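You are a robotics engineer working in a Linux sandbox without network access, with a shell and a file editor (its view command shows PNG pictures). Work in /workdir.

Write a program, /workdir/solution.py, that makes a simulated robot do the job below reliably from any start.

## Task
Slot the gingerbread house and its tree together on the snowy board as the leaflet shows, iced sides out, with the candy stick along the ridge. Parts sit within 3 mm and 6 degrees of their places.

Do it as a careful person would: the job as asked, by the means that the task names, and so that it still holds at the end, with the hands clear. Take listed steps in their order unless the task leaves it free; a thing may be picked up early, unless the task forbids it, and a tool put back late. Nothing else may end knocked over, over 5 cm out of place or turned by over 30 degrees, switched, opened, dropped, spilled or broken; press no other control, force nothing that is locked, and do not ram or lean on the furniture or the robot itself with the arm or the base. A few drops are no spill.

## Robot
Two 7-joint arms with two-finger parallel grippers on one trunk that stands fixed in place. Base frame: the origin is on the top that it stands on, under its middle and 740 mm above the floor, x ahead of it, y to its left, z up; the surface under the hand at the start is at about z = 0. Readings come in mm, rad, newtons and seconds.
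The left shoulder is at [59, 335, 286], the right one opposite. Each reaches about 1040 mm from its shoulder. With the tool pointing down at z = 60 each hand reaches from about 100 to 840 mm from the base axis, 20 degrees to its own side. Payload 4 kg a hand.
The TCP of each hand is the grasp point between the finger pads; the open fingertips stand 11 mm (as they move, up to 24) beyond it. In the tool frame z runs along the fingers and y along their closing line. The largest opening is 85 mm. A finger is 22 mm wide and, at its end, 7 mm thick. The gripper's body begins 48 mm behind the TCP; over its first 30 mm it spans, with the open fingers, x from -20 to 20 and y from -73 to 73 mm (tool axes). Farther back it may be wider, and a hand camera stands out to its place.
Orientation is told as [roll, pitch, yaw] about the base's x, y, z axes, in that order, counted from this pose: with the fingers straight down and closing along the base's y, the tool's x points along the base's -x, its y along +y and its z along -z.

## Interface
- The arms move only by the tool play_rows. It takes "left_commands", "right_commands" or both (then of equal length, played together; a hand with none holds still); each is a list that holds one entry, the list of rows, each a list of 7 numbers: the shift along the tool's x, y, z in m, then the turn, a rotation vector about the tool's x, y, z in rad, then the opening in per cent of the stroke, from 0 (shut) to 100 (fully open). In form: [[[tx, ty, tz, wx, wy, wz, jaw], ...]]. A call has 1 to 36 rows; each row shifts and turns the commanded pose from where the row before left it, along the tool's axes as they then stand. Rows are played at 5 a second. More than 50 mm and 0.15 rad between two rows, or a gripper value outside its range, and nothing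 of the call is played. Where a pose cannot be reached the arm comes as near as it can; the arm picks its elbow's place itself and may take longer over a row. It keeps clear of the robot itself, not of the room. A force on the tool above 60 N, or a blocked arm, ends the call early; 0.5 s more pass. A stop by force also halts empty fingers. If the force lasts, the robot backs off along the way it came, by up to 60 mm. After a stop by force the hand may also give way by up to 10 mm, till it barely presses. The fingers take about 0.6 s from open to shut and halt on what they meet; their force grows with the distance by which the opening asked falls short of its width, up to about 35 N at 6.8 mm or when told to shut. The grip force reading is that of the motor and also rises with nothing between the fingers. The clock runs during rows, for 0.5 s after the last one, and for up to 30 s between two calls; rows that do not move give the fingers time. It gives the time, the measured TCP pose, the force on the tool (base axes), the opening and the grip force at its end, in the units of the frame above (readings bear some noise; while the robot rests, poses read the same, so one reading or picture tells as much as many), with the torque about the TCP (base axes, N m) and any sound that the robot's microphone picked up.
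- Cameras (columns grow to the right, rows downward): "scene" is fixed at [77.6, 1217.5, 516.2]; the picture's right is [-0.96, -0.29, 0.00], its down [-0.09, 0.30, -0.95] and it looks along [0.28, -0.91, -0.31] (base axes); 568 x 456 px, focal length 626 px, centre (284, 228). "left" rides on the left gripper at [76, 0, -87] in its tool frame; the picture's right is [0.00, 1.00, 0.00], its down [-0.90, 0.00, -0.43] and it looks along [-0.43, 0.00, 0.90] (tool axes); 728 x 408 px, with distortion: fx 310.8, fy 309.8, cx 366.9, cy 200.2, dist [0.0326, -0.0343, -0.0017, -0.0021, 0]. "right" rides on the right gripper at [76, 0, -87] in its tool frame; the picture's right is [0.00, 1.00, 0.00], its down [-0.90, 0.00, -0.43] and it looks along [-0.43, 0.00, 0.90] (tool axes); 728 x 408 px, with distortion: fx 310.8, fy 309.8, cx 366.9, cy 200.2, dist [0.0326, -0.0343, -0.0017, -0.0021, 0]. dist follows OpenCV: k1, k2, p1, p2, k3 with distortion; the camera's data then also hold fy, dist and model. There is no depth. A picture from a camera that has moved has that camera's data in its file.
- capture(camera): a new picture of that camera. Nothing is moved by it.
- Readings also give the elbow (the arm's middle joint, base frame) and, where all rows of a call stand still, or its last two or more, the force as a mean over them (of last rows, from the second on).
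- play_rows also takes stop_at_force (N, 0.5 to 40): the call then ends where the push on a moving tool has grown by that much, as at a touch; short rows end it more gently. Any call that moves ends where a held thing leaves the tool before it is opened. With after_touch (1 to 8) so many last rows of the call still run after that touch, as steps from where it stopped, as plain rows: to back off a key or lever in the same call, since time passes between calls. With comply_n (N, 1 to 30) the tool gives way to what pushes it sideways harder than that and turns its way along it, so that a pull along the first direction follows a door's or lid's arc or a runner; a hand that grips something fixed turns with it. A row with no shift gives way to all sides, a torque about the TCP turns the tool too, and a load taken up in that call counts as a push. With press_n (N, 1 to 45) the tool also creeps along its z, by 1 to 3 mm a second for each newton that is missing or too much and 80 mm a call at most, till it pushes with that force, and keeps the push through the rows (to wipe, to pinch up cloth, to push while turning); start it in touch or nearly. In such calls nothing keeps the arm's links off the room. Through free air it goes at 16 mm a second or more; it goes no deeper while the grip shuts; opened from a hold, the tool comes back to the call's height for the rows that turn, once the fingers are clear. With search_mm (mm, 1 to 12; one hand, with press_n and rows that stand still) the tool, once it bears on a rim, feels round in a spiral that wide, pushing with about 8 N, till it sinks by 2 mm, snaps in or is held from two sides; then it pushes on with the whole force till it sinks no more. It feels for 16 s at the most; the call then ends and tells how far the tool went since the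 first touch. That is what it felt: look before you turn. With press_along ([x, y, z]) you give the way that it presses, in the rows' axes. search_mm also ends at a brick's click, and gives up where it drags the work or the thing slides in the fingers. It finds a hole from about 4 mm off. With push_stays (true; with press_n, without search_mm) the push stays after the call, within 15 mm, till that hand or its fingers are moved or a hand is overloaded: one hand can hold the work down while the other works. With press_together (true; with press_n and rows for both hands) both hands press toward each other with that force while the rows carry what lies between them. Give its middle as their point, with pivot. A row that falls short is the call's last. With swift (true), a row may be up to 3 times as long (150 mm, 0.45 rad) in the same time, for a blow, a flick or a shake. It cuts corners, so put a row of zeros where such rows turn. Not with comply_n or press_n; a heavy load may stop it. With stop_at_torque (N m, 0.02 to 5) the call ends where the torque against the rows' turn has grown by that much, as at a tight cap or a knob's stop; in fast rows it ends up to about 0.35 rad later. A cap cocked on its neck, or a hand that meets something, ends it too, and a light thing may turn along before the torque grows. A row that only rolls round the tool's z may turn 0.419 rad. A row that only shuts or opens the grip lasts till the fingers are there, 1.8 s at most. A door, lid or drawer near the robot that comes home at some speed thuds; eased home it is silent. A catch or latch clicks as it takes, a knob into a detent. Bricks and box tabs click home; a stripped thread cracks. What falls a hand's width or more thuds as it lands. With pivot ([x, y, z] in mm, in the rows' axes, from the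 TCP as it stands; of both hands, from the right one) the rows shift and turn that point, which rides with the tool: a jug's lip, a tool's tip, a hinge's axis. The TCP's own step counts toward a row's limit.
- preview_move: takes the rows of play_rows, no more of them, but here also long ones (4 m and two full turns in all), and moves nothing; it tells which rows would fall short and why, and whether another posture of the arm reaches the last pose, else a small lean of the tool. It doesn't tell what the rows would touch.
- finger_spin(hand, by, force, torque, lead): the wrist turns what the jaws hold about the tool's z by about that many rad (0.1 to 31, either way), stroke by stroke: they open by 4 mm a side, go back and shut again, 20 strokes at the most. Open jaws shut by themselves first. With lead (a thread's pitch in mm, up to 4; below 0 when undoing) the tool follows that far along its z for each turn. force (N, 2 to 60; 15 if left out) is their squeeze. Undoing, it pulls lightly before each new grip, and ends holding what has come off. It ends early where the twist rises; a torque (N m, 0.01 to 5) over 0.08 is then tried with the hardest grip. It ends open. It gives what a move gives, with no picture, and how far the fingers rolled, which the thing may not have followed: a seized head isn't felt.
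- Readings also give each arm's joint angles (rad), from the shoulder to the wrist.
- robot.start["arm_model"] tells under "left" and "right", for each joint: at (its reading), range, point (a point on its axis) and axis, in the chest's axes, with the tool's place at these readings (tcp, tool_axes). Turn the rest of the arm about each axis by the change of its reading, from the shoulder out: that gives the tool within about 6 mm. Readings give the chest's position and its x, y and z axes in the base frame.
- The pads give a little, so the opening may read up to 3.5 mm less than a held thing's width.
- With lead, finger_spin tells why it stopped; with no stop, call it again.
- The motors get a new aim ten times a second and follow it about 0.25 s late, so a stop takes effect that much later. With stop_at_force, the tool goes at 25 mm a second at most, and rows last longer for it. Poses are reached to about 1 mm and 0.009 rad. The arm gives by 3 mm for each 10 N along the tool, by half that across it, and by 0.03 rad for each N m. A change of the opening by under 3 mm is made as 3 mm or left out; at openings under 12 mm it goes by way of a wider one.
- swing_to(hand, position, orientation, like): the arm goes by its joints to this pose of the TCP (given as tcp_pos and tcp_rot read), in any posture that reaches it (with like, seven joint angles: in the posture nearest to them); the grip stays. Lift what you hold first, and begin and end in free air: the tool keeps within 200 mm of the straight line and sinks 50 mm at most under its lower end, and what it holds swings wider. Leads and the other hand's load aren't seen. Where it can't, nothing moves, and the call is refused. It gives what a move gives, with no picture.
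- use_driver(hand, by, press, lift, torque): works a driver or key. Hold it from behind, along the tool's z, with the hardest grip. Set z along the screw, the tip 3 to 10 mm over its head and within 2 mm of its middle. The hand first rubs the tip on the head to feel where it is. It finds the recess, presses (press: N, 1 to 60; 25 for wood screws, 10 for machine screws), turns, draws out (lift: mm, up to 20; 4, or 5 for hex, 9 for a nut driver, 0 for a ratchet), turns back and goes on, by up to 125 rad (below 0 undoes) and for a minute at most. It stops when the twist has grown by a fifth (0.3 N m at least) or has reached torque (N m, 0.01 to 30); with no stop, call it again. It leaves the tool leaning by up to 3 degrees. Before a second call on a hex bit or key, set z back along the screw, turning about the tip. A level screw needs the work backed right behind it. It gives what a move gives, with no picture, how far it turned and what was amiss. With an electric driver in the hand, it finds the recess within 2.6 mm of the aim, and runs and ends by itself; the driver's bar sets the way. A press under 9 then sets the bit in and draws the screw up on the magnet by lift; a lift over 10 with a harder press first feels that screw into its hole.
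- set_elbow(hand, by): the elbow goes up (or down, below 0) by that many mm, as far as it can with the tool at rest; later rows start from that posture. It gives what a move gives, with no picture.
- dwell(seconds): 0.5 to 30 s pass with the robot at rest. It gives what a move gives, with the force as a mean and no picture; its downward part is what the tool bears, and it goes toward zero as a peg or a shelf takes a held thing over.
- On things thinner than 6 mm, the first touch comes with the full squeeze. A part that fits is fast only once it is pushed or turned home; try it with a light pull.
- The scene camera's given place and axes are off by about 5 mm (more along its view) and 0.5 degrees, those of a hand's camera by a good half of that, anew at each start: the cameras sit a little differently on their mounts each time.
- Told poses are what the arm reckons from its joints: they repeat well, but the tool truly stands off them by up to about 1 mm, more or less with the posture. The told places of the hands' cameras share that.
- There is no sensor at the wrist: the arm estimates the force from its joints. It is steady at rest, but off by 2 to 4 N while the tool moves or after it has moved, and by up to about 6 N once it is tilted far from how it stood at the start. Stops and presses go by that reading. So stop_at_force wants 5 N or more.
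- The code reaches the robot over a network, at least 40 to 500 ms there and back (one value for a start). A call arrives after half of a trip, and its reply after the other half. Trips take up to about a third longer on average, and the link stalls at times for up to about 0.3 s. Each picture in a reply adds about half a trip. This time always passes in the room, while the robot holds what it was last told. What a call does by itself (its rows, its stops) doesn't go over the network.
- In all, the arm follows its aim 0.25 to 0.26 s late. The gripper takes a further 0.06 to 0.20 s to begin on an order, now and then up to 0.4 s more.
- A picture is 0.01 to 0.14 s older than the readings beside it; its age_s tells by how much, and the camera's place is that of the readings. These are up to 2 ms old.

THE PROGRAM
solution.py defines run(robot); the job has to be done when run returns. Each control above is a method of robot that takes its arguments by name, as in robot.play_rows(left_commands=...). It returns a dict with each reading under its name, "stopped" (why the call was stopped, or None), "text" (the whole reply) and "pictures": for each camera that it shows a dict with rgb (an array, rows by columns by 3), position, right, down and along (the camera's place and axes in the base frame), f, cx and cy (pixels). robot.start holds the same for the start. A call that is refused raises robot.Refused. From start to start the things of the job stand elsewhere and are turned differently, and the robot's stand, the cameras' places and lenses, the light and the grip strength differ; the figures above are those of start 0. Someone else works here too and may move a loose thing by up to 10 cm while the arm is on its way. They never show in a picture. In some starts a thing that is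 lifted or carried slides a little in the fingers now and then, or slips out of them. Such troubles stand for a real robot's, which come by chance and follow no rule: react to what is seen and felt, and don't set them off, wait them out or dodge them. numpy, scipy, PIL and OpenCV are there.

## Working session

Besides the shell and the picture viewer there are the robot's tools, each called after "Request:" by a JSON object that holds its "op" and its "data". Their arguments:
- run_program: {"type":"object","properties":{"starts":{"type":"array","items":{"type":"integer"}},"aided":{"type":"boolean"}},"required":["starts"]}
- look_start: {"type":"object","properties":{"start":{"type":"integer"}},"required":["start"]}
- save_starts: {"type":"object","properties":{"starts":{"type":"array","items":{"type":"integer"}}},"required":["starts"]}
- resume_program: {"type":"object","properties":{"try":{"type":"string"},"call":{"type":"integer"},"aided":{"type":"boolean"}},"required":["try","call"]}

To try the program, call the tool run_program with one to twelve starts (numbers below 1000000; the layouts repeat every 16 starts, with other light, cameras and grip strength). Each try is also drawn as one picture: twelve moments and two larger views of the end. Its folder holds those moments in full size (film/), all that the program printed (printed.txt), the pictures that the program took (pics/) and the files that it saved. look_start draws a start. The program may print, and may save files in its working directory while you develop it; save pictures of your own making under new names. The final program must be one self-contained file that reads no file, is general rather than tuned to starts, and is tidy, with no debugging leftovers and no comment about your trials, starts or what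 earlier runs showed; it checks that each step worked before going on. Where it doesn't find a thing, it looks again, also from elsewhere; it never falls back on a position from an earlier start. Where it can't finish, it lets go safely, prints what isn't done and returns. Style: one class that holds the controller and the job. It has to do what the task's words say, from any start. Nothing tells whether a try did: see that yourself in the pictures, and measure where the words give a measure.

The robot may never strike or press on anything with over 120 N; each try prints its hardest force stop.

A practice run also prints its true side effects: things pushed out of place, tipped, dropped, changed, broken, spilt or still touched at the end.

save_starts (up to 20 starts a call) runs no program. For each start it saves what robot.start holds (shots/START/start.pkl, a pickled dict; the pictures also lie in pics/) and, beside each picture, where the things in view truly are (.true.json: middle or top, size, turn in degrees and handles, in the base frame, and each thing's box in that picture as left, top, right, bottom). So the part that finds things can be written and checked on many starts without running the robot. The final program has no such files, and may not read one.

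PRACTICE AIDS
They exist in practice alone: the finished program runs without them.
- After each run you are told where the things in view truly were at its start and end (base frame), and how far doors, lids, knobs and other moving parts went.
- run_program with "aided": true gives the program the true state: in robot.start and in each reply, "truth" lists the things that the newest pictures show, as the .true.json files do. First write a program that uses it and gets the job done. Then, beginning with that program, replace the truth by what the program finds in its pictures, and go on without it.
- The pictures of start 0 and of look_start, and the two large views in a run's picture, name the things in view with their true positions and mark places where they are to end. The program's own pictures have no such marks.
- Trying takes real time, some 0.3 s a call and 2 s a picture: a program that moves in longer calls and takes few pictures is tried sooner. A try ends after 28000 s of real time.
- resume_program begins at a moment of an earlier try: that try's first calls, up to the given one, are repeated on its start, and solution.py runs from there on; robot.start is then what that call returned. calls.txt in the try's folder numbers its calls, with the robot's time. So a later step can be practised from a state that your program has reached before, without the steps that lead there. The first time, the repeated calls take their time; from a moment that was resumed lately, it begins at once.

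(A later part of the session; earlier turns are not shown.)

```bash
cd /workdir; cat dev/exp5.py; cat dev/logged.py
```

```text
def run(robot):
    b=Logged(Spy(robot))
    try:
        b.survey(); plan=None
        roofs=[p for p in b.parts if p.kind=='roof']; part=min(roofs,key=lambda p:p.pose[0,3]); hand='right'
        b.make_way_for(hand); b.calibrate(hand); home=part.pose
        for lean,low,aside in [(20,8,0),(20,8,7),(20,8,9),(0,9,0),(12,8,7),(20,8,4),(20,7.3,7),(28,8,8),(20,8,7)]:
            opts=[]
            for heading in (0,np.pi):
              for sg in (1,-1):
                a=sg*lean*DEG
                g=turn(Z*heading)@DOWN@turn(Y*a)
                corner=min([apply(g,np.array([x,0,TIP])) for x in (-11,11)],key=lambda p:p[2])
                side=np.sign(corner[0]-apply(g,TIP*Z)[0]) if lean else 1
                ax=apply(g,np.array([0,0,TIP-6]))
                x=-ax[0] if not aside else -corner[0]+side*(11-aside)
                g=shift(x,0,low-corner[2])@g
                up=shift(z=90)@part.pose
                tilt=lambda t,g=g,up=up,side=side: up@turn(Y*side*t*DEG)@g
                for s2 in ([1] if lean else [1,-1]):
                    way=-s2*np.sign(g[0,2]) if lean else s2
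                    T=[up@turn(Y*-way*t*DEG)@g for t in (40,55)]
                    opts.append([part.pose@g,up@g]+T)
            tour=b.easiest(hand,opts); grip=inverse(part.pose)@tour[0]
            plan=Record(hand=hand,part=part,grip=grip); note('TRIAL',lean,low,aside,r1(tool_coordinates(grip)*[1,1,1,57,57,57]),[round(float(np.degrees(np.arccos(-t[2,2])))) for t in tour])
            if not b.take(plan): note('no take'); continue
            down=b.aim[hand]; P=part.pose
            b.play({hand:[(shift(z=20)@down,None,10),(tour[1],None,48),(tour[2],None,48)]}); b.wait(3); b.look_at_load(hand)
            if abs(difference(part.as_taken,part.in_hand)[4])<.1:
                b.play({hand:[(tour[3],None,48)]}); b.wait(2); b.look_at_load(hand)
            b.play({hand:[(shift(z=90)@home@inverse(part.in_hand),None,48)]}); b.look_at_load(hand)
            b.play({hand:[(shift(z=10)@home@inverse(part.in_hand),None,30),(shift(z=-.5)@home@inverse(part.in_hand),None,3)]})
            b.let_go(hand,46); part.pose=home
    except Exception: print(traceback.format_exc()[-900:])
    finally:
        pickle.dump(LOG,open('log.pkl','wb')); open('trace.txt','w').write('\n'.join(OUT)+'\n')


# ---- development only: logs pictures, and compares with the truth when there is one
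import pickle, time, sys, traceback
NAMES={'snowy cake board':'board','gingerbread side wall':'wall','gingerbread gable':'gable','gingerbread roof':'roof','short biscuit tree':'short tree','tall biscuit tree':'tall tree','candy stick':'candy'}
LOG=[]; OUT=[]
def note(*a): OUT.append(' '.join(map(str,a)))
def r1(v): return np.round(v,1).tolist()
class Spy:
    def __init__(s,robot): s.r=robot; s.start=robot.start; s.Refused=robot.Refused; s.truth=[]; s.n=0; s.pics={}
    def __getattr__(s,name):
        def call(**kw):
            r=getattr(s.r,name)(**kw); s.n+=name!='preview_move'
            if name=='capture': s.pics[kw['camera']]=(r['pictures'][kw['camera']],r.get('truth',[]),s.n)
            else:
                extra=[l for l in r['text'].split('\n') if ':' not in l or any(w in l for w in ('sound','short','reach','thud'))]
                if r['stopped'] or extra: note('   !',s.n,r['t'],r['stopped'],str(extra)[:300])
            return r
        return call
class Logged(HouseBuilder):
    def look(self,*hands):
        views=super().look(*hands); tag=sys._getframe(1).f_code.co_name
        if tag=='look_at_load': tag=sys._getframe(3).f_code.co_name
        for v in views:
            p,truth,n=self.robot.pics[v.hand]; q=dict(p); q['rgb']=cv2.imencode('.png',p['rgb'])[1]
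            LOG.append(dict(tag=tag,call=n,hand=v.hand,pic=q,truth=truth,tool=v.tool,opening=self.now[v.hand+'_opening'],t=self.now['t'],mount=self.mounts[v.hand].copy(),
                            held=self.held and dict(vars(self.held)),things=[dict(vars(t)) for t in self.things()]))
        self.truth=[t for v in views for t in self.robot.pics[v.hand][1]]
        return views
    def err(self,part):
        T=[t for t in self.truth if NAMES.get(t['name'])==part.kind]
        s=f"{part.kind} s{getattr(part,'support',0):.2f}"
        if not T: return s
        m=middle_of(part)+4*Z*(part.kind=='board'); t=min(T,key=lambda t:norm(m-t['centre']))
        return s+f" err{r1(part.pose[:3,:3].T@(m-t['centre']))} tilt{t['tilt']}"
    def off(self,part,place):
        return r1(min((difference(self.nominal(part.kind,place)@w@shift(*MIDDLE[part.kind]),part.pose@shift(*MIDDLE[part.kind]))*[1,1,1,57,57,57] for w in EITHER_WAY[part.kind]),key=norm))
def traced(name,after):
    def method(self,*a,**k):
        r=getattr(HouseBuilder,name)(self,*a,**k)
        try: note(self.robot.n,round(self.now['t'],1),name,r if isinstance(r,(bool,np.bool_)) else '',after(self,r,*a))
        except Exception as e: note(name,'log error',repr(e))
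        return r
    if hasattr(HouseBuilder,name): setattr(Logged,name,method)
traced('take_stock',lambda s,r,*a:'; '.join(s.err(p)+'F'*(getattr(p,'spread',0) is ANY_WAY) for p in s.things() if getattr(p,'place',None) is None)+f' missing {s.missing()}')
traced('calibrate',lambda s,r,h:f"{h} {r1(s.mounts[h][:3,3])} {s.err(s.board)}" if sum(' calibrate True '+h in l for l in OUT)==0 else '')
traced('next_plan',lambda s,r:r and f"{r.part.kind} {r.hand} place {r.place} cost {r.cost:.0f} grip {r1(tool_coordinates(r.grip)*[1,1,1,57,57,57])}")
traced('close_in',lambda s,r,h,p,*a:s.err(p))
traced('squeeze',lambda s,r,h,*a:f"{s.now[h+'_opening']} {s.now[h+'_grip_force']}N")
traced('look_at_load',lambda s,r,h:f"{s.err(s.held)} moved{r1(difference(s.held.as_taken,s.held.in_hand)*[1,1,1,57,57,57])} o{s.now[h+'_opening']}")
traced('bring',lambda s,r,p:s.err(s.board)+f" corr{r1(difference(s.nominal(p.part.kind,p.place)@p.way,s.home(p))*[1,1,1,57,57,57])}")
traced('slot_in',lambda s,r,p:f"off{s.off(p.part,p.place)} f{s.now[p.hand+'_ft_force']}")
traced('check',lambda s,r,h,p:s.err(p)+f" place {p.place} off{min((s.off(p,i) for i in range(len(PLACES[p.kind]))),key=norm)}")
def run(robot):
    b=Logged(Spy(robot))
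    try: b.build()
    except Exception: print(traceback.format_exc()[-900:])
    finally:
        pickle.dump(LOG,open('log.pkl','wb')); open('trace.txt','w').write('\n'.join(OUT)+'\n')
```

```bash
cd /workdir; cat runs/013_start16/trace.txt | cut -c1-220; echo; cat runs/013_start17/trace.txt | grep -E "TRIAL|look_at_load|take" | cut -c1-220
```

```text
8 7.6 take_stock True board s0.97 err[0.7, 0.3, 0.0] tilt0; wall s0.94 err[0.4, -0.2, 0.0] tilt0; gable s0.84 err[0.0, -0.6, 0.5] tilt0; short tree s0.84 err[0.2, -1.1, 0.0] tilt0; tall tree s0.83 err[-0.2, -0.1, 0.0] ti
18 26.3 calibrate True right [76.9, -3.1, -92.5] board s1.00 err[-0.8, -0.5, 0.0] tilt0
TRIAL 20 8 0 [6.2, -0.0, 34.3, 0.0, 19.9, -0.0] [20, 20, 20, 35]
   ! 19 30.4 None ['right hand out of reach, approached as far as the arm can: row 8 (row 8: the arm would meet the other arm; short by 26.0 mm and 0.035 rad)']
   ! 20 32.1 None ["right hand out of reach, approached as far as the arm can: row 1 (row 1: the arm would meet the robot's body; short by 26.0 mm and 0.052 rad)"]
   ! 23 34.9 None ['right hand out of reach, approached as far as the arm can: row 1 (row 1: the arm would meet the other arm; short by 4.0 mm and 0.122 rad)']
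   ! 24 35.9 None ['right hand out of reach, approached as far as the arm can: row 1 (row 1: the arm would meet the other arm; short by 4.0 mm and 0.14 rad)']
26 37.2 close_in True roof s0.86 err[-1.6, 1.0, -0.0] tilt0
   ! 27 38.7 None ["right hand out of reach, approached as far as the arm can: row 1 (row 1: the arm would meet the robot's body; short by 5.0 mm and 0.07 rad)"]
no take
TRIAL 20 8 7 [1.9, 0.0, 34.3, -0.0, 19.9, 0.0] [20, 20, 20, 35]
   ! 30 42.6 None ['right hand out of reach, approached as far as the arm can: row 1 (row 1: the arm would meet the other arm; short by 21.0 mm and 0.017 rad)']
   ! 31 43.6 None ['right hand out of reach, approached as far as the arm can: row 1 (row 1: the arm would meet the other arm; short by 29.0 mm and 0.017 rad)']
   ! 34 46.3 None ['right hand out of reach, approached as far as the arm can: row 1 (row 1: the arm would meet the other arm; short by 11.0 mm and 0.122 rad)']
   ! 35 47.3 None ['right hand out of reach, approached as far as the arm can: row 1 (row 1: the arm would meet the other arm; short by 13.0 mm and 0.14 rad)']
37 48.6 close_in True roof s0.83 err[-1.5, 0.7, -0.0] tilt0
   ! 38 50.0 None ['right hand out of reach, approached as far as the arm can: row 1 (row 1: the arm would meet the other arm; short by 5.0 mm and 0.035 rad)']
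   ! 40 52.2 None ['right hand out of reach, approached as far as the arm can: row 1 (row 1: the arm would meet the other arm; short by 10.0 mm and 0.0 rad)']
no take
TRIAL 20 8 9 [-0.1, 0.0, 34.3, 0.0, 19.9, -0.0] [20, 20, 20, 35]
   ! 41 53.4 None ['right hand out of reach, approached as far as the arm can: row 1 (row 1: the arm would meet the other arm; short by 26.0 mm and 0.017 rad)']
   ! 42 54.3 None ['right hand out of reach, approached as far as the arm can: row 1 (row 1: the arm would meet the other arm; short by 31.0 mm and 0.017 rad)']
   ! 45 57.1 None ['right hand out of reach, approached as far as the arm can: row 1 (row 1: the arm would meet the other arm; short by 12.0 mm and 0.122 rad)']
   ! 46 58.1 None ['right hand out of reach, approached as far as the arm can: row 1 (row 1: the arm would meet the other arm; short by 14.0 mm and 0.14 rad)']
48 59.5 close_in True roof s0.82 err[-1.6, 0.8, 0.0] tilt0
   ! 49 60.9 None ['right hand out of reach, approached as far as the arm can: row 1 (row 1: the arm would meet the other arm; short by 4.0 mm and 0.035 rad)']
   ! 51 63.2 None ['right hand out of reach, approached as far as the arm can: row 1 (row 1: the arm would meet the other arm; short by 15.0 mm and 0.0 rad)']
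no take
TRIAL 0 9 0 [-0.0, 0.0, 33.0, 0.0, 0.0, -0.0] [0, 0, 40, 55]
   ! 52 64.3 None ['right hand out of reach, approached as far as the arm can: row 1 (row 1: the arm would meet the other arm; short by 10.0 mm and 0.087 rad)']
58 71.2 close_in True roof s0.87 err[-1.2, 0.8, 0.0] tilt0
64 81.9 squeeze True 21.1 2.0N
68 89.9 look_at_load  roof s0.88 err[0.1, 1.3, 0.1] tilt38 moved[0.5, 0.6, -0.4, 0.0, 0.9, -0.0] o21.1
72 95.7 look_at_load  roof s0.93 err[-0.2, 0.6, -0.1] tilt51 moved[-0.1, 0.6, -0.2, 0.1, 3.0, -0.1] o21.1
75 99.7 look_at_load  roof s0.94 err[-0.5, 1.1, -0.5] tilt2 moved[-0.3, 0.7, -0.2, -0.1, 4.2, -0.1] o21.1
TRIAL 12 8 7 [-1.8, -0.0, 33.8, 0.0, 11.9, 0.0] [12, 12, 28, 43]
84 114.2 close_in True roof s0.88 err[-0.7, 0.8, 0.0] tilt0
90 124.6 squeeze True 21.1 1.8N
94 132.4 look_at_load  roof s0.90 err[-0.2, 1.4, 0.8] tilt36 moved[-1.1, 0.5, -0.0, -0.2, 3.5, -0.4] o21.1
98 138.4 look_at_load  roof s0.91 err[0.1, 1.7, 1.1] tilt34 moved[-4.5, 0.6, 0.4, -0.2, 20.3, -0.7] o21.1
101 141.9 look_at_load  roof s0.93 err[-0.7, 0.9, 0.7] tilt1 moved[-4.7, 0.6, 0.4, -0.3, 20.6, -0.8] o21.1
TRIAL 20 8 4 [4.9, -0.0, 34.3, 0.0, 19.9, -0.0] [20, 20, 20, 35]
   ! 105 149.9 None ['right hand out of reach, approached as far as the arm can: row 6 (row 6: the arm would meet the other arm; short by 3.0 mm and 0.07 rad)']
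   ! 106 150.9 None ['right hand out of reach, approached as far as the arm can: row 1 (row 1: the arm would meet the other arm; short by 5.0 mm and 0.105 rad)']
   ! 109 153.8 None ['right hand out of reach, approached as far as the arm can: row 1 (row 1: the arm would meet the other arm; short by 4.0 mm and 0.122 rad)']
   ! 110 154.8 None ['right hand out of reach, approached as far as the arm can: row 1 (row 1: the arm would meet the other arm; short by 4.0 mm and 0.122 rad)']
112 156.1 close_in True roof s0.88 err[-0.9, 0.6, 0.0] tilt0
   ! 113 157.5 None ['right hand out of reach, approached as far as the arm can: row 1 (row 1: the arm would meet the other arm; short by 5.0 mm and 0.052 rad)']
   ! 115 160.2 None ['right hand out of reach, approached as far as the arm can: row 4 (row 4: the arm would meet the other arm; short by 16.0 mm and 0.0 rad)']
no take
TRIAL 20 7.3 7 [1.9, -0.0, 33.6, 0.0, 19.9, 0.0] [20, 20, 20, 35]
   ! 116 161.3 None ['right hand out of reach, approached as far as the arm can: row 1 (row 1: the arm would meet the other arm; short by 14.0 mm and 0.105 rad)']
   ! 117 162.3 None ['right hand out of reach, approached as far as the arm can: row 1 (row 1: the arm would meet the other arm; short by 14.0 mm and 0.105 rad)']
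   ! 120 165.3 None ['right hand out of reach, approached as far as the arm can: row 1 (row 1: the arm would meet the other arm; short by 8.0 mm and 0.122 rad)']
   ! 121 166.2 None ['right hand out of reach, approached as far as the arm can: row 1 (row 1: the arm would meet the other arm; short by 10.0 mm and 0.14 rad)']
123 167.6 close_in True roof s0.87 err[-1.1, 0.7, 0.0] tilt0
   ! 124 169.0 None ['right hand out of reach, approached as far as the arm can: row 1 (row 1: the arm would meet the other arm; short by 4.0 mm and 0.035 rad)']
   ! 126 171.2 None ['right hand out of reach, approached as far as the arm can: row 1 (row 1: the arm would meet the other arm; short by 15.0 mm and 0.0 rad)']
no take
TRIAL 28 8 8 [-4.6, 0.0, 34.4, -0.0, -27.9, -0.0] [28, 28, 12, 27]
132 178.5 close_in True roof s0.72 err[-0.3, 0.6, 0.0] tilt0
135 184.9 squeeze True 21.1 2.3N
139 194.5 look_at_load  roof s0.93 err[-0.3, 0.8, -0.6] tilt37 moved[1.3, 0.6, 0.3, -0.1, -3.8, 0.1] o21.1
   ! 140 195.9 None ['right hand out of reach, approached as far as the arm can: row 1 (row 1: the arm would meet the other arm; short by 5.0 mm and 0.122 rad)']
143 200.0 look_at_load  roof s0.93 err[-0.2, 0.8, -0.6] tilt37 moved[1.4, 0.6, 0.3, -0.1, -3.8, 0.1] o21.1
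146 203.9 look_at_load  roof s0.91 err[0.1, 1.0, 0.7] tilt1 moved[1.6, 0.6, 0.4, -0.1, -5.4, 0.2] o21.1
TRIAL 20 8 7 [1.9, -0.0, 34.3, 0.0, 19.9, 179.1] [20, 20, 20, 35]
   ! 150 216.6 None ['right hand out of reach, approached as far as the arm can: row 20 (row 20: the arm would meet the other arm; short by 1.0 mm and 0.087 rad)']
   ! 151 217.6 None ['right hand out of reach, approached as far as the arm can: row 1 (row 1: the arm would meet the other arm; short by 2.0 mm and 0.14 rad)']
   ! 154 220.3 None ['right hand out of reach, approached as far as the arm can: row 1 (row 1: the arm would meet the other arm; short by 4.0 mm and 0.122 rad)']
   ! 155 221.3 None ['right hand out of reach, approached as far as the arm can: row 1 (row 1: the arm would meet the other arm; short by 4.0 mm and 0.122 rad)']
157 222.6 close_in True roof s0.79 err[-1.6, 1.0, 0.0] tilt0
   ! 158 224.1 None ['right hand out of reach, approached as far as the arm can: row 1 (row 1: the arm would meet the other arm; short by 3.0 mm and 0.035 rad)']
   ! 160 226.2 None ['right hand out of reach, approached as far as the arm can: row 1 (row 1: the arm would meet the other arm; short by 15.0 mm and 0.0 rad)']
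no take

10 14.0 take_stock True board s0.98 err[0.4, -0.5, 0.0] tilt0; wall s0.95 err[-0.6, -0.8, -0.0] tilt0; gable s0.87 err[-0.4, -1.4, 0.4] tilt0; tall tree s0.82 err[0.5, 0.7, -0.0] tilt0; gable s0.81 err[-0.6, -0.8, 0.5] t
TRIAL 20 8 0 [6.2, -0.0, 34.3, 0.0, 19.9, 179.1] [20, 20, 20, 35]
no take
TRIAL 20 8 7 [1.9, -0.0, 34.3, 0.0, 19.9, 179.1] [20, 20, 20, 35]
no take
TRIAL 20 8 9 [-0.1, 0.0, 34.3, 0.0, 19.9, 179.1] [20, 20, 20, 35]
no take
TRIAL 0 9 0 [0.0, -0.0, 33.0, -0.0, -0.0, -0.0] [0, 0, 40, 55]
70 99.1 look_at_load  roof s0.85 err[-0.0, 2.5, -0.1] tilt39 moved[0.1, 0.5, -0.5, 0.1, 1.1, -0.1] o21.1
74 104.6 look_at_load  roof s0.92 err[0.2, 2.1, -0.2] tilt54 moved[-0.0, 0.5, -0.4, 0.2, 1.3, 0.1] o21.1
77 108.5 look_at_load  roof s0.94 err[0.2, 1.1, -0.4] tilt1 moved[-0.0, 0.5, -0.5, 0.1, 1.7, -0.1] o21.1
TRIAL 12 8 7 [-1.8, 0.0, 33.8, -0.0, 11.9, -0.0] [12, 12, 28, 43]
100 146.3 look_at_load  roof s0.87 err[0.1, 1.8, -0.5] tilt40 moved[0.3, 0.3, -0.9, -0.4, 0.5, 0.1] o21.1
104 151.9 look_at_load  roof s0.72 err[-0.0, 1.7, 0.3] tilt54 moved[0.7, 0.1, -0.5, -0.3, 0.1, -0.6] o21.1
107 155.6 look_at_load  roof s0.93 err[0.6, 1.6, -0.3] tilt1 moved[0.3, 0.4, -0.7, -0.7, 0.2, -0.0] o21.1
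TRIAL 20 8 4 [4.9, -0.0, 34.3, -0.0, 19.9, -0.0] [20, 20, 20, 35]
no take
TRIAL 20 7.3 7 [1.9, 0.0, 33.6, -0.0, 19.9, 0.0] [20, 20, 20, 35]
no take
TRIAL 28 8 8 [-4.6, 0.0, 34.4, 0.0, -27.9, 0.0] [28, 28, 12, 27]
152 212.9 look_at_load  roof s0.93 err[0.9, 1.1, 0.6] tilt35 moved[2.7, 0.4, -0.1, -0.4, -5.4, -0.1] o20.7
156 218.3 look_at_load  roof s0.92 err[0.2, 0.7, 0.6] tilt35 moved[3.1, 0.4, -0.0, -0.3, -7.5, -0.0] o20.7
159 221.6 look_at_load  roof s0.86 err[0.6, 1.9, -0.4] tilt2 moved[3.6, 0.4, 0.1, -0.3, -9.9, -0.0] o20.7
TRIAL 20 8 7 [1.9, 0.0, 34.3, -0.0, 19.9, -0.0] [20, 20, 20, 35]
no take
```

```bash
cd /workdir; cat src/a_head.py src/b_shapes.py src/d_arm.py
```

```text
"""Builds the slot-together gingerbread house and its tree on the snowy board.

Lengths are in mm and angles in rad; a pose is a 4 x 4 matrix.  Parts are found by fitting their
outlines to the pictures of the hand cameras, and are slotted in under a guard on the force.
"""
from types import SimpleNamespace as Record

import cv2
import numpy as np
from scipy.spatial.transform import Rotation

HANDS = ("left", "right")
X, Y, Z = np.eye(3)
DOWN = np.diag([-1.0, 1.0, -1.0, 1.0])       # the tool's axes with the fingers straight down
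DEG = np.pi / 180


# ---------------------------------------------------------------------------------- poses

def shift(x=0.0, y=0.0, z=0.0):
    pose = np.eye(4)
    pose[:3, 3] = x, y, z
    return pose


def turn(rotation_vector):
    pose = np.eye(4)
    pose[:3, :3] = cv2.Rodrigues(np.asarray(rotation_vector, float))[0]
    return pose


def inverse(pose):
    return np.linalg.inv(pose)


def apply(pose, points):
    return points @ pose[:3, :3].T + pose[:3, 3]


def rotation_vector(pose):
    return Rotation.from_matrix(pose[..., :3, :3]).as_rotvec()


def offset(six):
    """The pose with this shift (three numbers) and rotation vector (three more)."""
    return shift(*six[:3]) @ turn(six[3:])


def difference(a, b):
    """The six numbers that lead from pose a to pose b, in the axes of a."""
    step = inverse(a) @ b
    return np.r_[step[:3, 3], rotation_vector(step)]


def norm(vectors):
    return np.linalg.norm(vectors, axis=-1)


def unit(vectors):
    return vectors / np.maximum(norm(vectors), 1e-9)[..., None]


def wrap(angle):
    return (angle + np.pi) % (2 * np.pi) - np.pi


def at_height(pose, z):
    return shift(z=z - pose[2, 3]) @ pose


def on_table(pose):
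    return shift(*pose[:2, 3]) @ turn(Z * np.arctan2(pose[1, 0], pose[0, 0]))


def tool_coordinates(pose):
    """A tool pose as position, lean (a level rotation vector) and heading."""
    axis = np.cross(-Z, pose[:3, 2])
    lean = unit(axis) * np.arctan2(norm(axis), -pose[2, 2])
    upright = turn(-lean) @ pose @ DOWN
    return np.r_[pose[:3, 3], lean[:2], np.arctan2(upright[1, 0], upright[0, 0])]


def tool_poses(coordinates):
    """The poses of many such coordinates."""
    rows = coordinates.reshape(-1, 6)
    turns = (Rotation.from_rotvec(np.c_[rows[:, 3:5], np.zeros(len(rows))])
             * Rotation.from_rotvec(rows[:, 5:] * Z))
    poses = np.tile(np.eye(4), (len(rows), 1, 1))
    poses[:, :3, :3] = turns.as_matrix() @ DOWN[:3, :3]
    poses[:, :3, 3] = rows[:, :3]
    return poses.reshape(coordinates.shape[:-1] + (4, 4))


# ---------------------------------------------------------------------------------- shapes
# A shape is a list of prisms.  An upright plate has x along it and z up from the middle of its
# foot; its iced face looks along -y.  A roof has z out of its iced face and y along the ridge.

THICK = 7.0
SLOT = 4.3                                   # half a slot's width
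PITCH = 40 * DEG                             # of the roof
PEAK = 108.9                                 # of a gable, over its foot
PEG = 47.0                                   # from the peak to a peg's middle, along the slope
STRIPE = 18.0                                # from one red stripe of the candy stick to the next
SNOW = 14.0                                  # the top of the snowy board
TRAY = 8.0                                   # the top of the boards that the parts come on
UPRIGHT = turn(X * np.pi / 2)
ALONG_X = turn(Y * np.pi / 2)


def prism(outline, thickness, frame, colour=None, role="body", spacing=3.0):
    """An outline (counter-clockwise) drawn out to both sides of the x-y plane of a frame.

    Its role is "body", or "mark" for icing and holes, which show on a body of the given colour.
    Points along its edges are kept with the normals of the two faces that meet there.
    """
    corners = np.array(outline, float)
    sides = np.roll(corners, -1, 0) - corners
    along = np.c_[unit(sides), np.zeros(len(sides))]
    out = np.cross(along, Z)
    edges = []
    for i, length in enumerate(norm(sides)):
        start, count = np.r_[corners[i], 0], max(1, round(length / spacing))
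        for cap in (1, -1) if thickness else (1,):
            for part in (np.arange(count) + 0.5) / count:
                point = start + along[i] * length * part + Z * cap * thickness / 2
                edges.append((point, along[i], Z * cap, out[i]))
        if thickness and np.cross(along[i - 1], along[i])[2] > 0.01:
            count = max(2, round(thickness / spacing))
            for part in (np.arange(count) + 0.5) / count - 0.5:
                edges.append((start + Z * thickness * part, Z, out[i - 1], out[i]))
    edges = np.array(edges) @ frame[:3, :3].T
    edges[:, 0] += frame[:3, 3]
    hull = apply(frame, np.vstack([np.c_[corners, np.full(len(corners), cap * thickness / 2)]
                                   for cap in (1, -1)]))
    return Record(corners=corners, sides=sides, half=thickness / 2, frame=frame, colour=colour,
                  role=role, edges=edges, hull=hull)


def box(x, y):
    return [(x, -y), (x, y), (-x, y), (-x, -y)]


def disc(radius, corners=12):
    angles = np.arange(corners) * 2 * np.pi / corners
    return radius * np.c_[np.cos(angles), np.sin(angles)]


def rounded_box(x, y, radius):
    return [(sx * (x - radius) + radius * np.cos(a), sy * (y - radius) + radius * np.sin(a))
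            for k, (sx, sy) in enumerate([(1, 1), (-1, 1), (-1, -1), (1, -1)])
            for a in (k + np.linspace(0, 1, 7)) * np.pi / 2]


def mirrored(right_half):
    return right_half + [(-x, z) for x, z in right_half[::-1] if x]


def slot(x, mouth, end):
    """A slot with a bevelled mouth, as an outline passes it from left to right."""
    neck = mouth + np.sign(end - mouth) * 5
    return [(x - SLOT - 2.5, mouth), (x - SLOT, neck), (x - SLOT, end),
            (x + SLOT, end), (x + SLOT, neck), (x + SLOT + 2.5, mouth)]


def on_slope(down, out):
    """The point of a gable so far down its slope and so far out from it."""
    return (down * np.cos(PITCH) + out * np.sin(PITCH),
            PEAK - down * np.sin(PITCH) + out * np.cos(PITCH))


def make_shapes():
    peg = [on_slope(PEG + down, out)
           for down, out in [(8, 0), (8, 7), (5, 12.2), (-5, 12.2), (-8, 7), (-8, 0)]]
    boughs = [(30, 0), (30, 9), (19.4, 26), (24.6, 26), (13.6, 47), (17.5, 47)]
    plates = {
        "wall": ("brown", [(58, 0), (58, 60)] + slot(40, 60, 30)[::-1]),
        "gable": ("brown", slot(45, 0, 30.5) + [(63, 0), (63, 56)] + peg + [(0, PEAK)]),
        "short tree": ("green", boughs + [(10.2, 64)] + slot(0, 64, 32)[:2:-1]),
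        "tall tree": ("green", slot(0, 0, 32.5)[3:] + boughs + [(0.8, 86)]),
    }
    shapes = {kind: [prism(mirrored(half), THICK, UPRIGHT, colour, spacing=2.5)]
              for kind, (colour, half) in plates.items()}
    shapes["roof"] = [prism(box(46, 62), THICK, shift(z=THICK / 2), "brown"),
                      prism(disc(11, 24), 13, shift(z=13.5))]
    shapes["roof"] += [prism(disc(3.5, 8), 0, shift(x, y, THICK + 0.7), "brown", "mark")
                       for x in (-28, 28) for y in (-48, -24, 0, 24, 48)]
    shapes["candy"] = [prism(disc(5, 16), 110, ALONG_X, "red")]
    shapes["board"] = [prism(box(130, 90), 12, shift(z=6), "red", spacing=6),
                       prism(rounded_box(122.4, 82.2, 20), 0, shift(z=SNOW), "red", "mark", 6)]
    return shapes


def make_places():
    """Where the leaflet puts the parts, in the frame of the snowy board and in its order."""
    house, tree = shift(-36, 0, SNOW), shift(88, -40, SNOW)
    both = [house, house @ turn(Z * np.pi)]
    x, z = on_slope(PEG, 0)
    return {
        "wall": [side @ shift(45) @ turn(Z * np.pi / 2) for side in both],
        "gable": [side @ shift(y=-40) for side in both],
        "roof": [side @ shift(x, 0, z) @ turn(Y * PITCH) for side in both],
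        "candy": [house @ shift(z=PEAK + 5) @ turn(Z * np.pi / 2)],
        "short tree": [tree @ turn(Z * np.pi / 2)],
        "tall tree": [tree],
    }


SHAPES = make_shapes()
PLACES = make_places()
PLATES = ("wall", "gable", "short tree", "tall tree")
COLOURS = {kind: shape[0].colour for kind, shape in SHAPES.items()}
HULLS = {kind: np.vstack([p.hull for p in shape]) for kind, shape in SHAPES.items()}
EITHER_WAY = {kind: [np.eye(4)] + [turn(Z * np.pi)] * (kind not in ("wall", "gable", "board"))
              for kind in SHAPES}


def outline_distance(solid, flat):
    """How far points of a prism's own plane lie outside its outline; below 0 inside."""
    rel = flat[:, None] - solid.corners
    part = np.clip((rel * solid.sides).sum(-1) / (solid.sides ** 2).sum(-1), 0, 1)
    distance = norm(rel - part[..., None] * solid.sides).min(1)
    height = rel[..., 1] / np.where(solid.sides[:, 1] == 0, 1e-9, solid.sides[:, 1])
    crossings = (height >= 0) & (height < 1) & (rel[..., 0] < height * solid.sides[:, 0])
    return np.where(crossings.sum(1) % 2, -distance, distance)


def distance_to(shape, pose, points):
    """How far points lie from the bodies of a shape; below 0 inside."""
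    nearest = np.full(len(points), np.inf)
    for solid in shape:
        if solid.role == "body":
            local = apply(inverse(pose @ solid.frame), points)
            apart = np.c_[outline_distance(solid, local[:, :2]), abs(local[:, 2]) - solid.half]
            nearest = np.minimum(nearest, norm(np.maximum(apart, 0)) + np.minimum(apart.max(1), 0))
    return nearest


# ---------------------------------------------------------------------------------- arm and hand

TIP = 24.0                                   # the fingertips of a nearly shut hand, beyond the TCP
WRIST = 310.0                                # from the TCP back to the wrist
REACH = 715.0                                # from the shoulder to the wrist, at the most
ROW_SHIFT, ROW_TURN = 48.0, 0.145            # the longest row
OVER_ALL = 345.0                             # a TCP this high clears the leaflet


def fingertip(opening):
    return min(TIP, np.sqrt(57.0 ** 2 - (opening / 2 - 5) ** 2) - 32)


def hand_balls(opening):
    """Balls (x, y, z, radius in the tool's frame) that fill the hand and its camera."""
    inner, tip = opening / 2, fingertip(opening)
    finger = [(x, inner + 3.5, tip - 3.5, 3.5) for x in (-6, 6)]
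    finger += [(x, inner + 5, tip - back, 5) for x in (-6, 6) for back in (11, 20, 30)]
    finger += [(x, inner + y, tip - back, r) for x in (-7, 7) for y, back, r in [(12, 46, 12), (22, 54, 12)]]
    finger += [(0, 42 + inner / 3, -75, 20)]
    body = [(0, 0, -70, 26), (0, 0, -100, 42), (0, 0, -140, 44), (0, 0, -190, 48), (0, 0, -250, 50),
            (82, 0, -101, 23), (55, 0, -118, 14), (-48, 0, -104, 22), (52, 0, -155, 28)]
    return np.array(finger + [(x, -y, z, r) for x, y, z, r in finger] + body, float)


def make_arm(start, hand):
    model, axes = start["arm_model"][hand], np.array(start["chest axes"])
    points = np.array(model["point"]) @ axes + start["chest position"]
    tool = shift(*(np.array(model["tcp"]) @ axes + start["chest position"]))
    tool[:3, :3] = (np.array(model["tool_axes"]) @ axes).T
    spin = unit(np.array(model["axis"]) @ axes)
    return Record(at=np.array(model["at"]), limits=np.array(model["range"]), points=points, spin=spin,
                  cross=np.cross(np.eye(3), spin[:, None]), tool=tool, shoulder=points[1])


def forward(arm, joints):
    """For many sets of joint angles: tool poses, a point of each joint's axis, and the axes."""
    turned, moved = np.tile(np.eye(3), (len(joints), 1, 1)), np.zeros((len(joints), 3))
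    points, axes = [], []
    for i, angle in enumerate((joints - arm.at).T[..., None, None]):
        points.append(turned @ arm.points[i] + moved)
        axes.append(turned @ arm.spin[i])
        turned = turned @ (np.eye(3) + np.sin(angle) * arm.cross[i]
                           + (1 - np.cos(angle)) * (arm.cross[i] @ arm.cross[i]))
        moved = points[-1] - turned @ arm.points[i]
    poses = np.tile(np.eye(4), (len(joints), 1, 1))
    poses[:, :3, :3], poses[:, :3, 3] = turned, moved
    return poses @ arm.tool, np.stack(points, 1), np.stack(axes, 1)


def follow(arm, joints, goals, rounds=2):
    """Brings many arms toward their goals by the least joint motion, as the controller does."""
    for _ in range(rounds):
        poses, points, axes = forward(arm, joints)
        miss = np.c_[(goals - poses)[:, :3, 3] / 300,
                     np.cross(poses[:, :3, :3], goals[:, :3, :3], axis=1).sum(2) / 2]
        slope = np.concatenate([np.cross(axes, poses[:, None, :3, 3] - points) / 300, axes], 2)
        square = slope.transpose(0, 2, 1) @ slope + 2e-3 * np.eye(6)
        joints = joints + (slope @ np.linalg.solve(square, miss[..., None]))[..., 0]
    return joints, norm(miss), points


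def segment_distance(points, start, end):
    part = np.clip((points - start) @ (end - start) / ((end - start) @ (end - start)), 0, 1)
    return norm(points - start - part[..., None] * (end - start))
```

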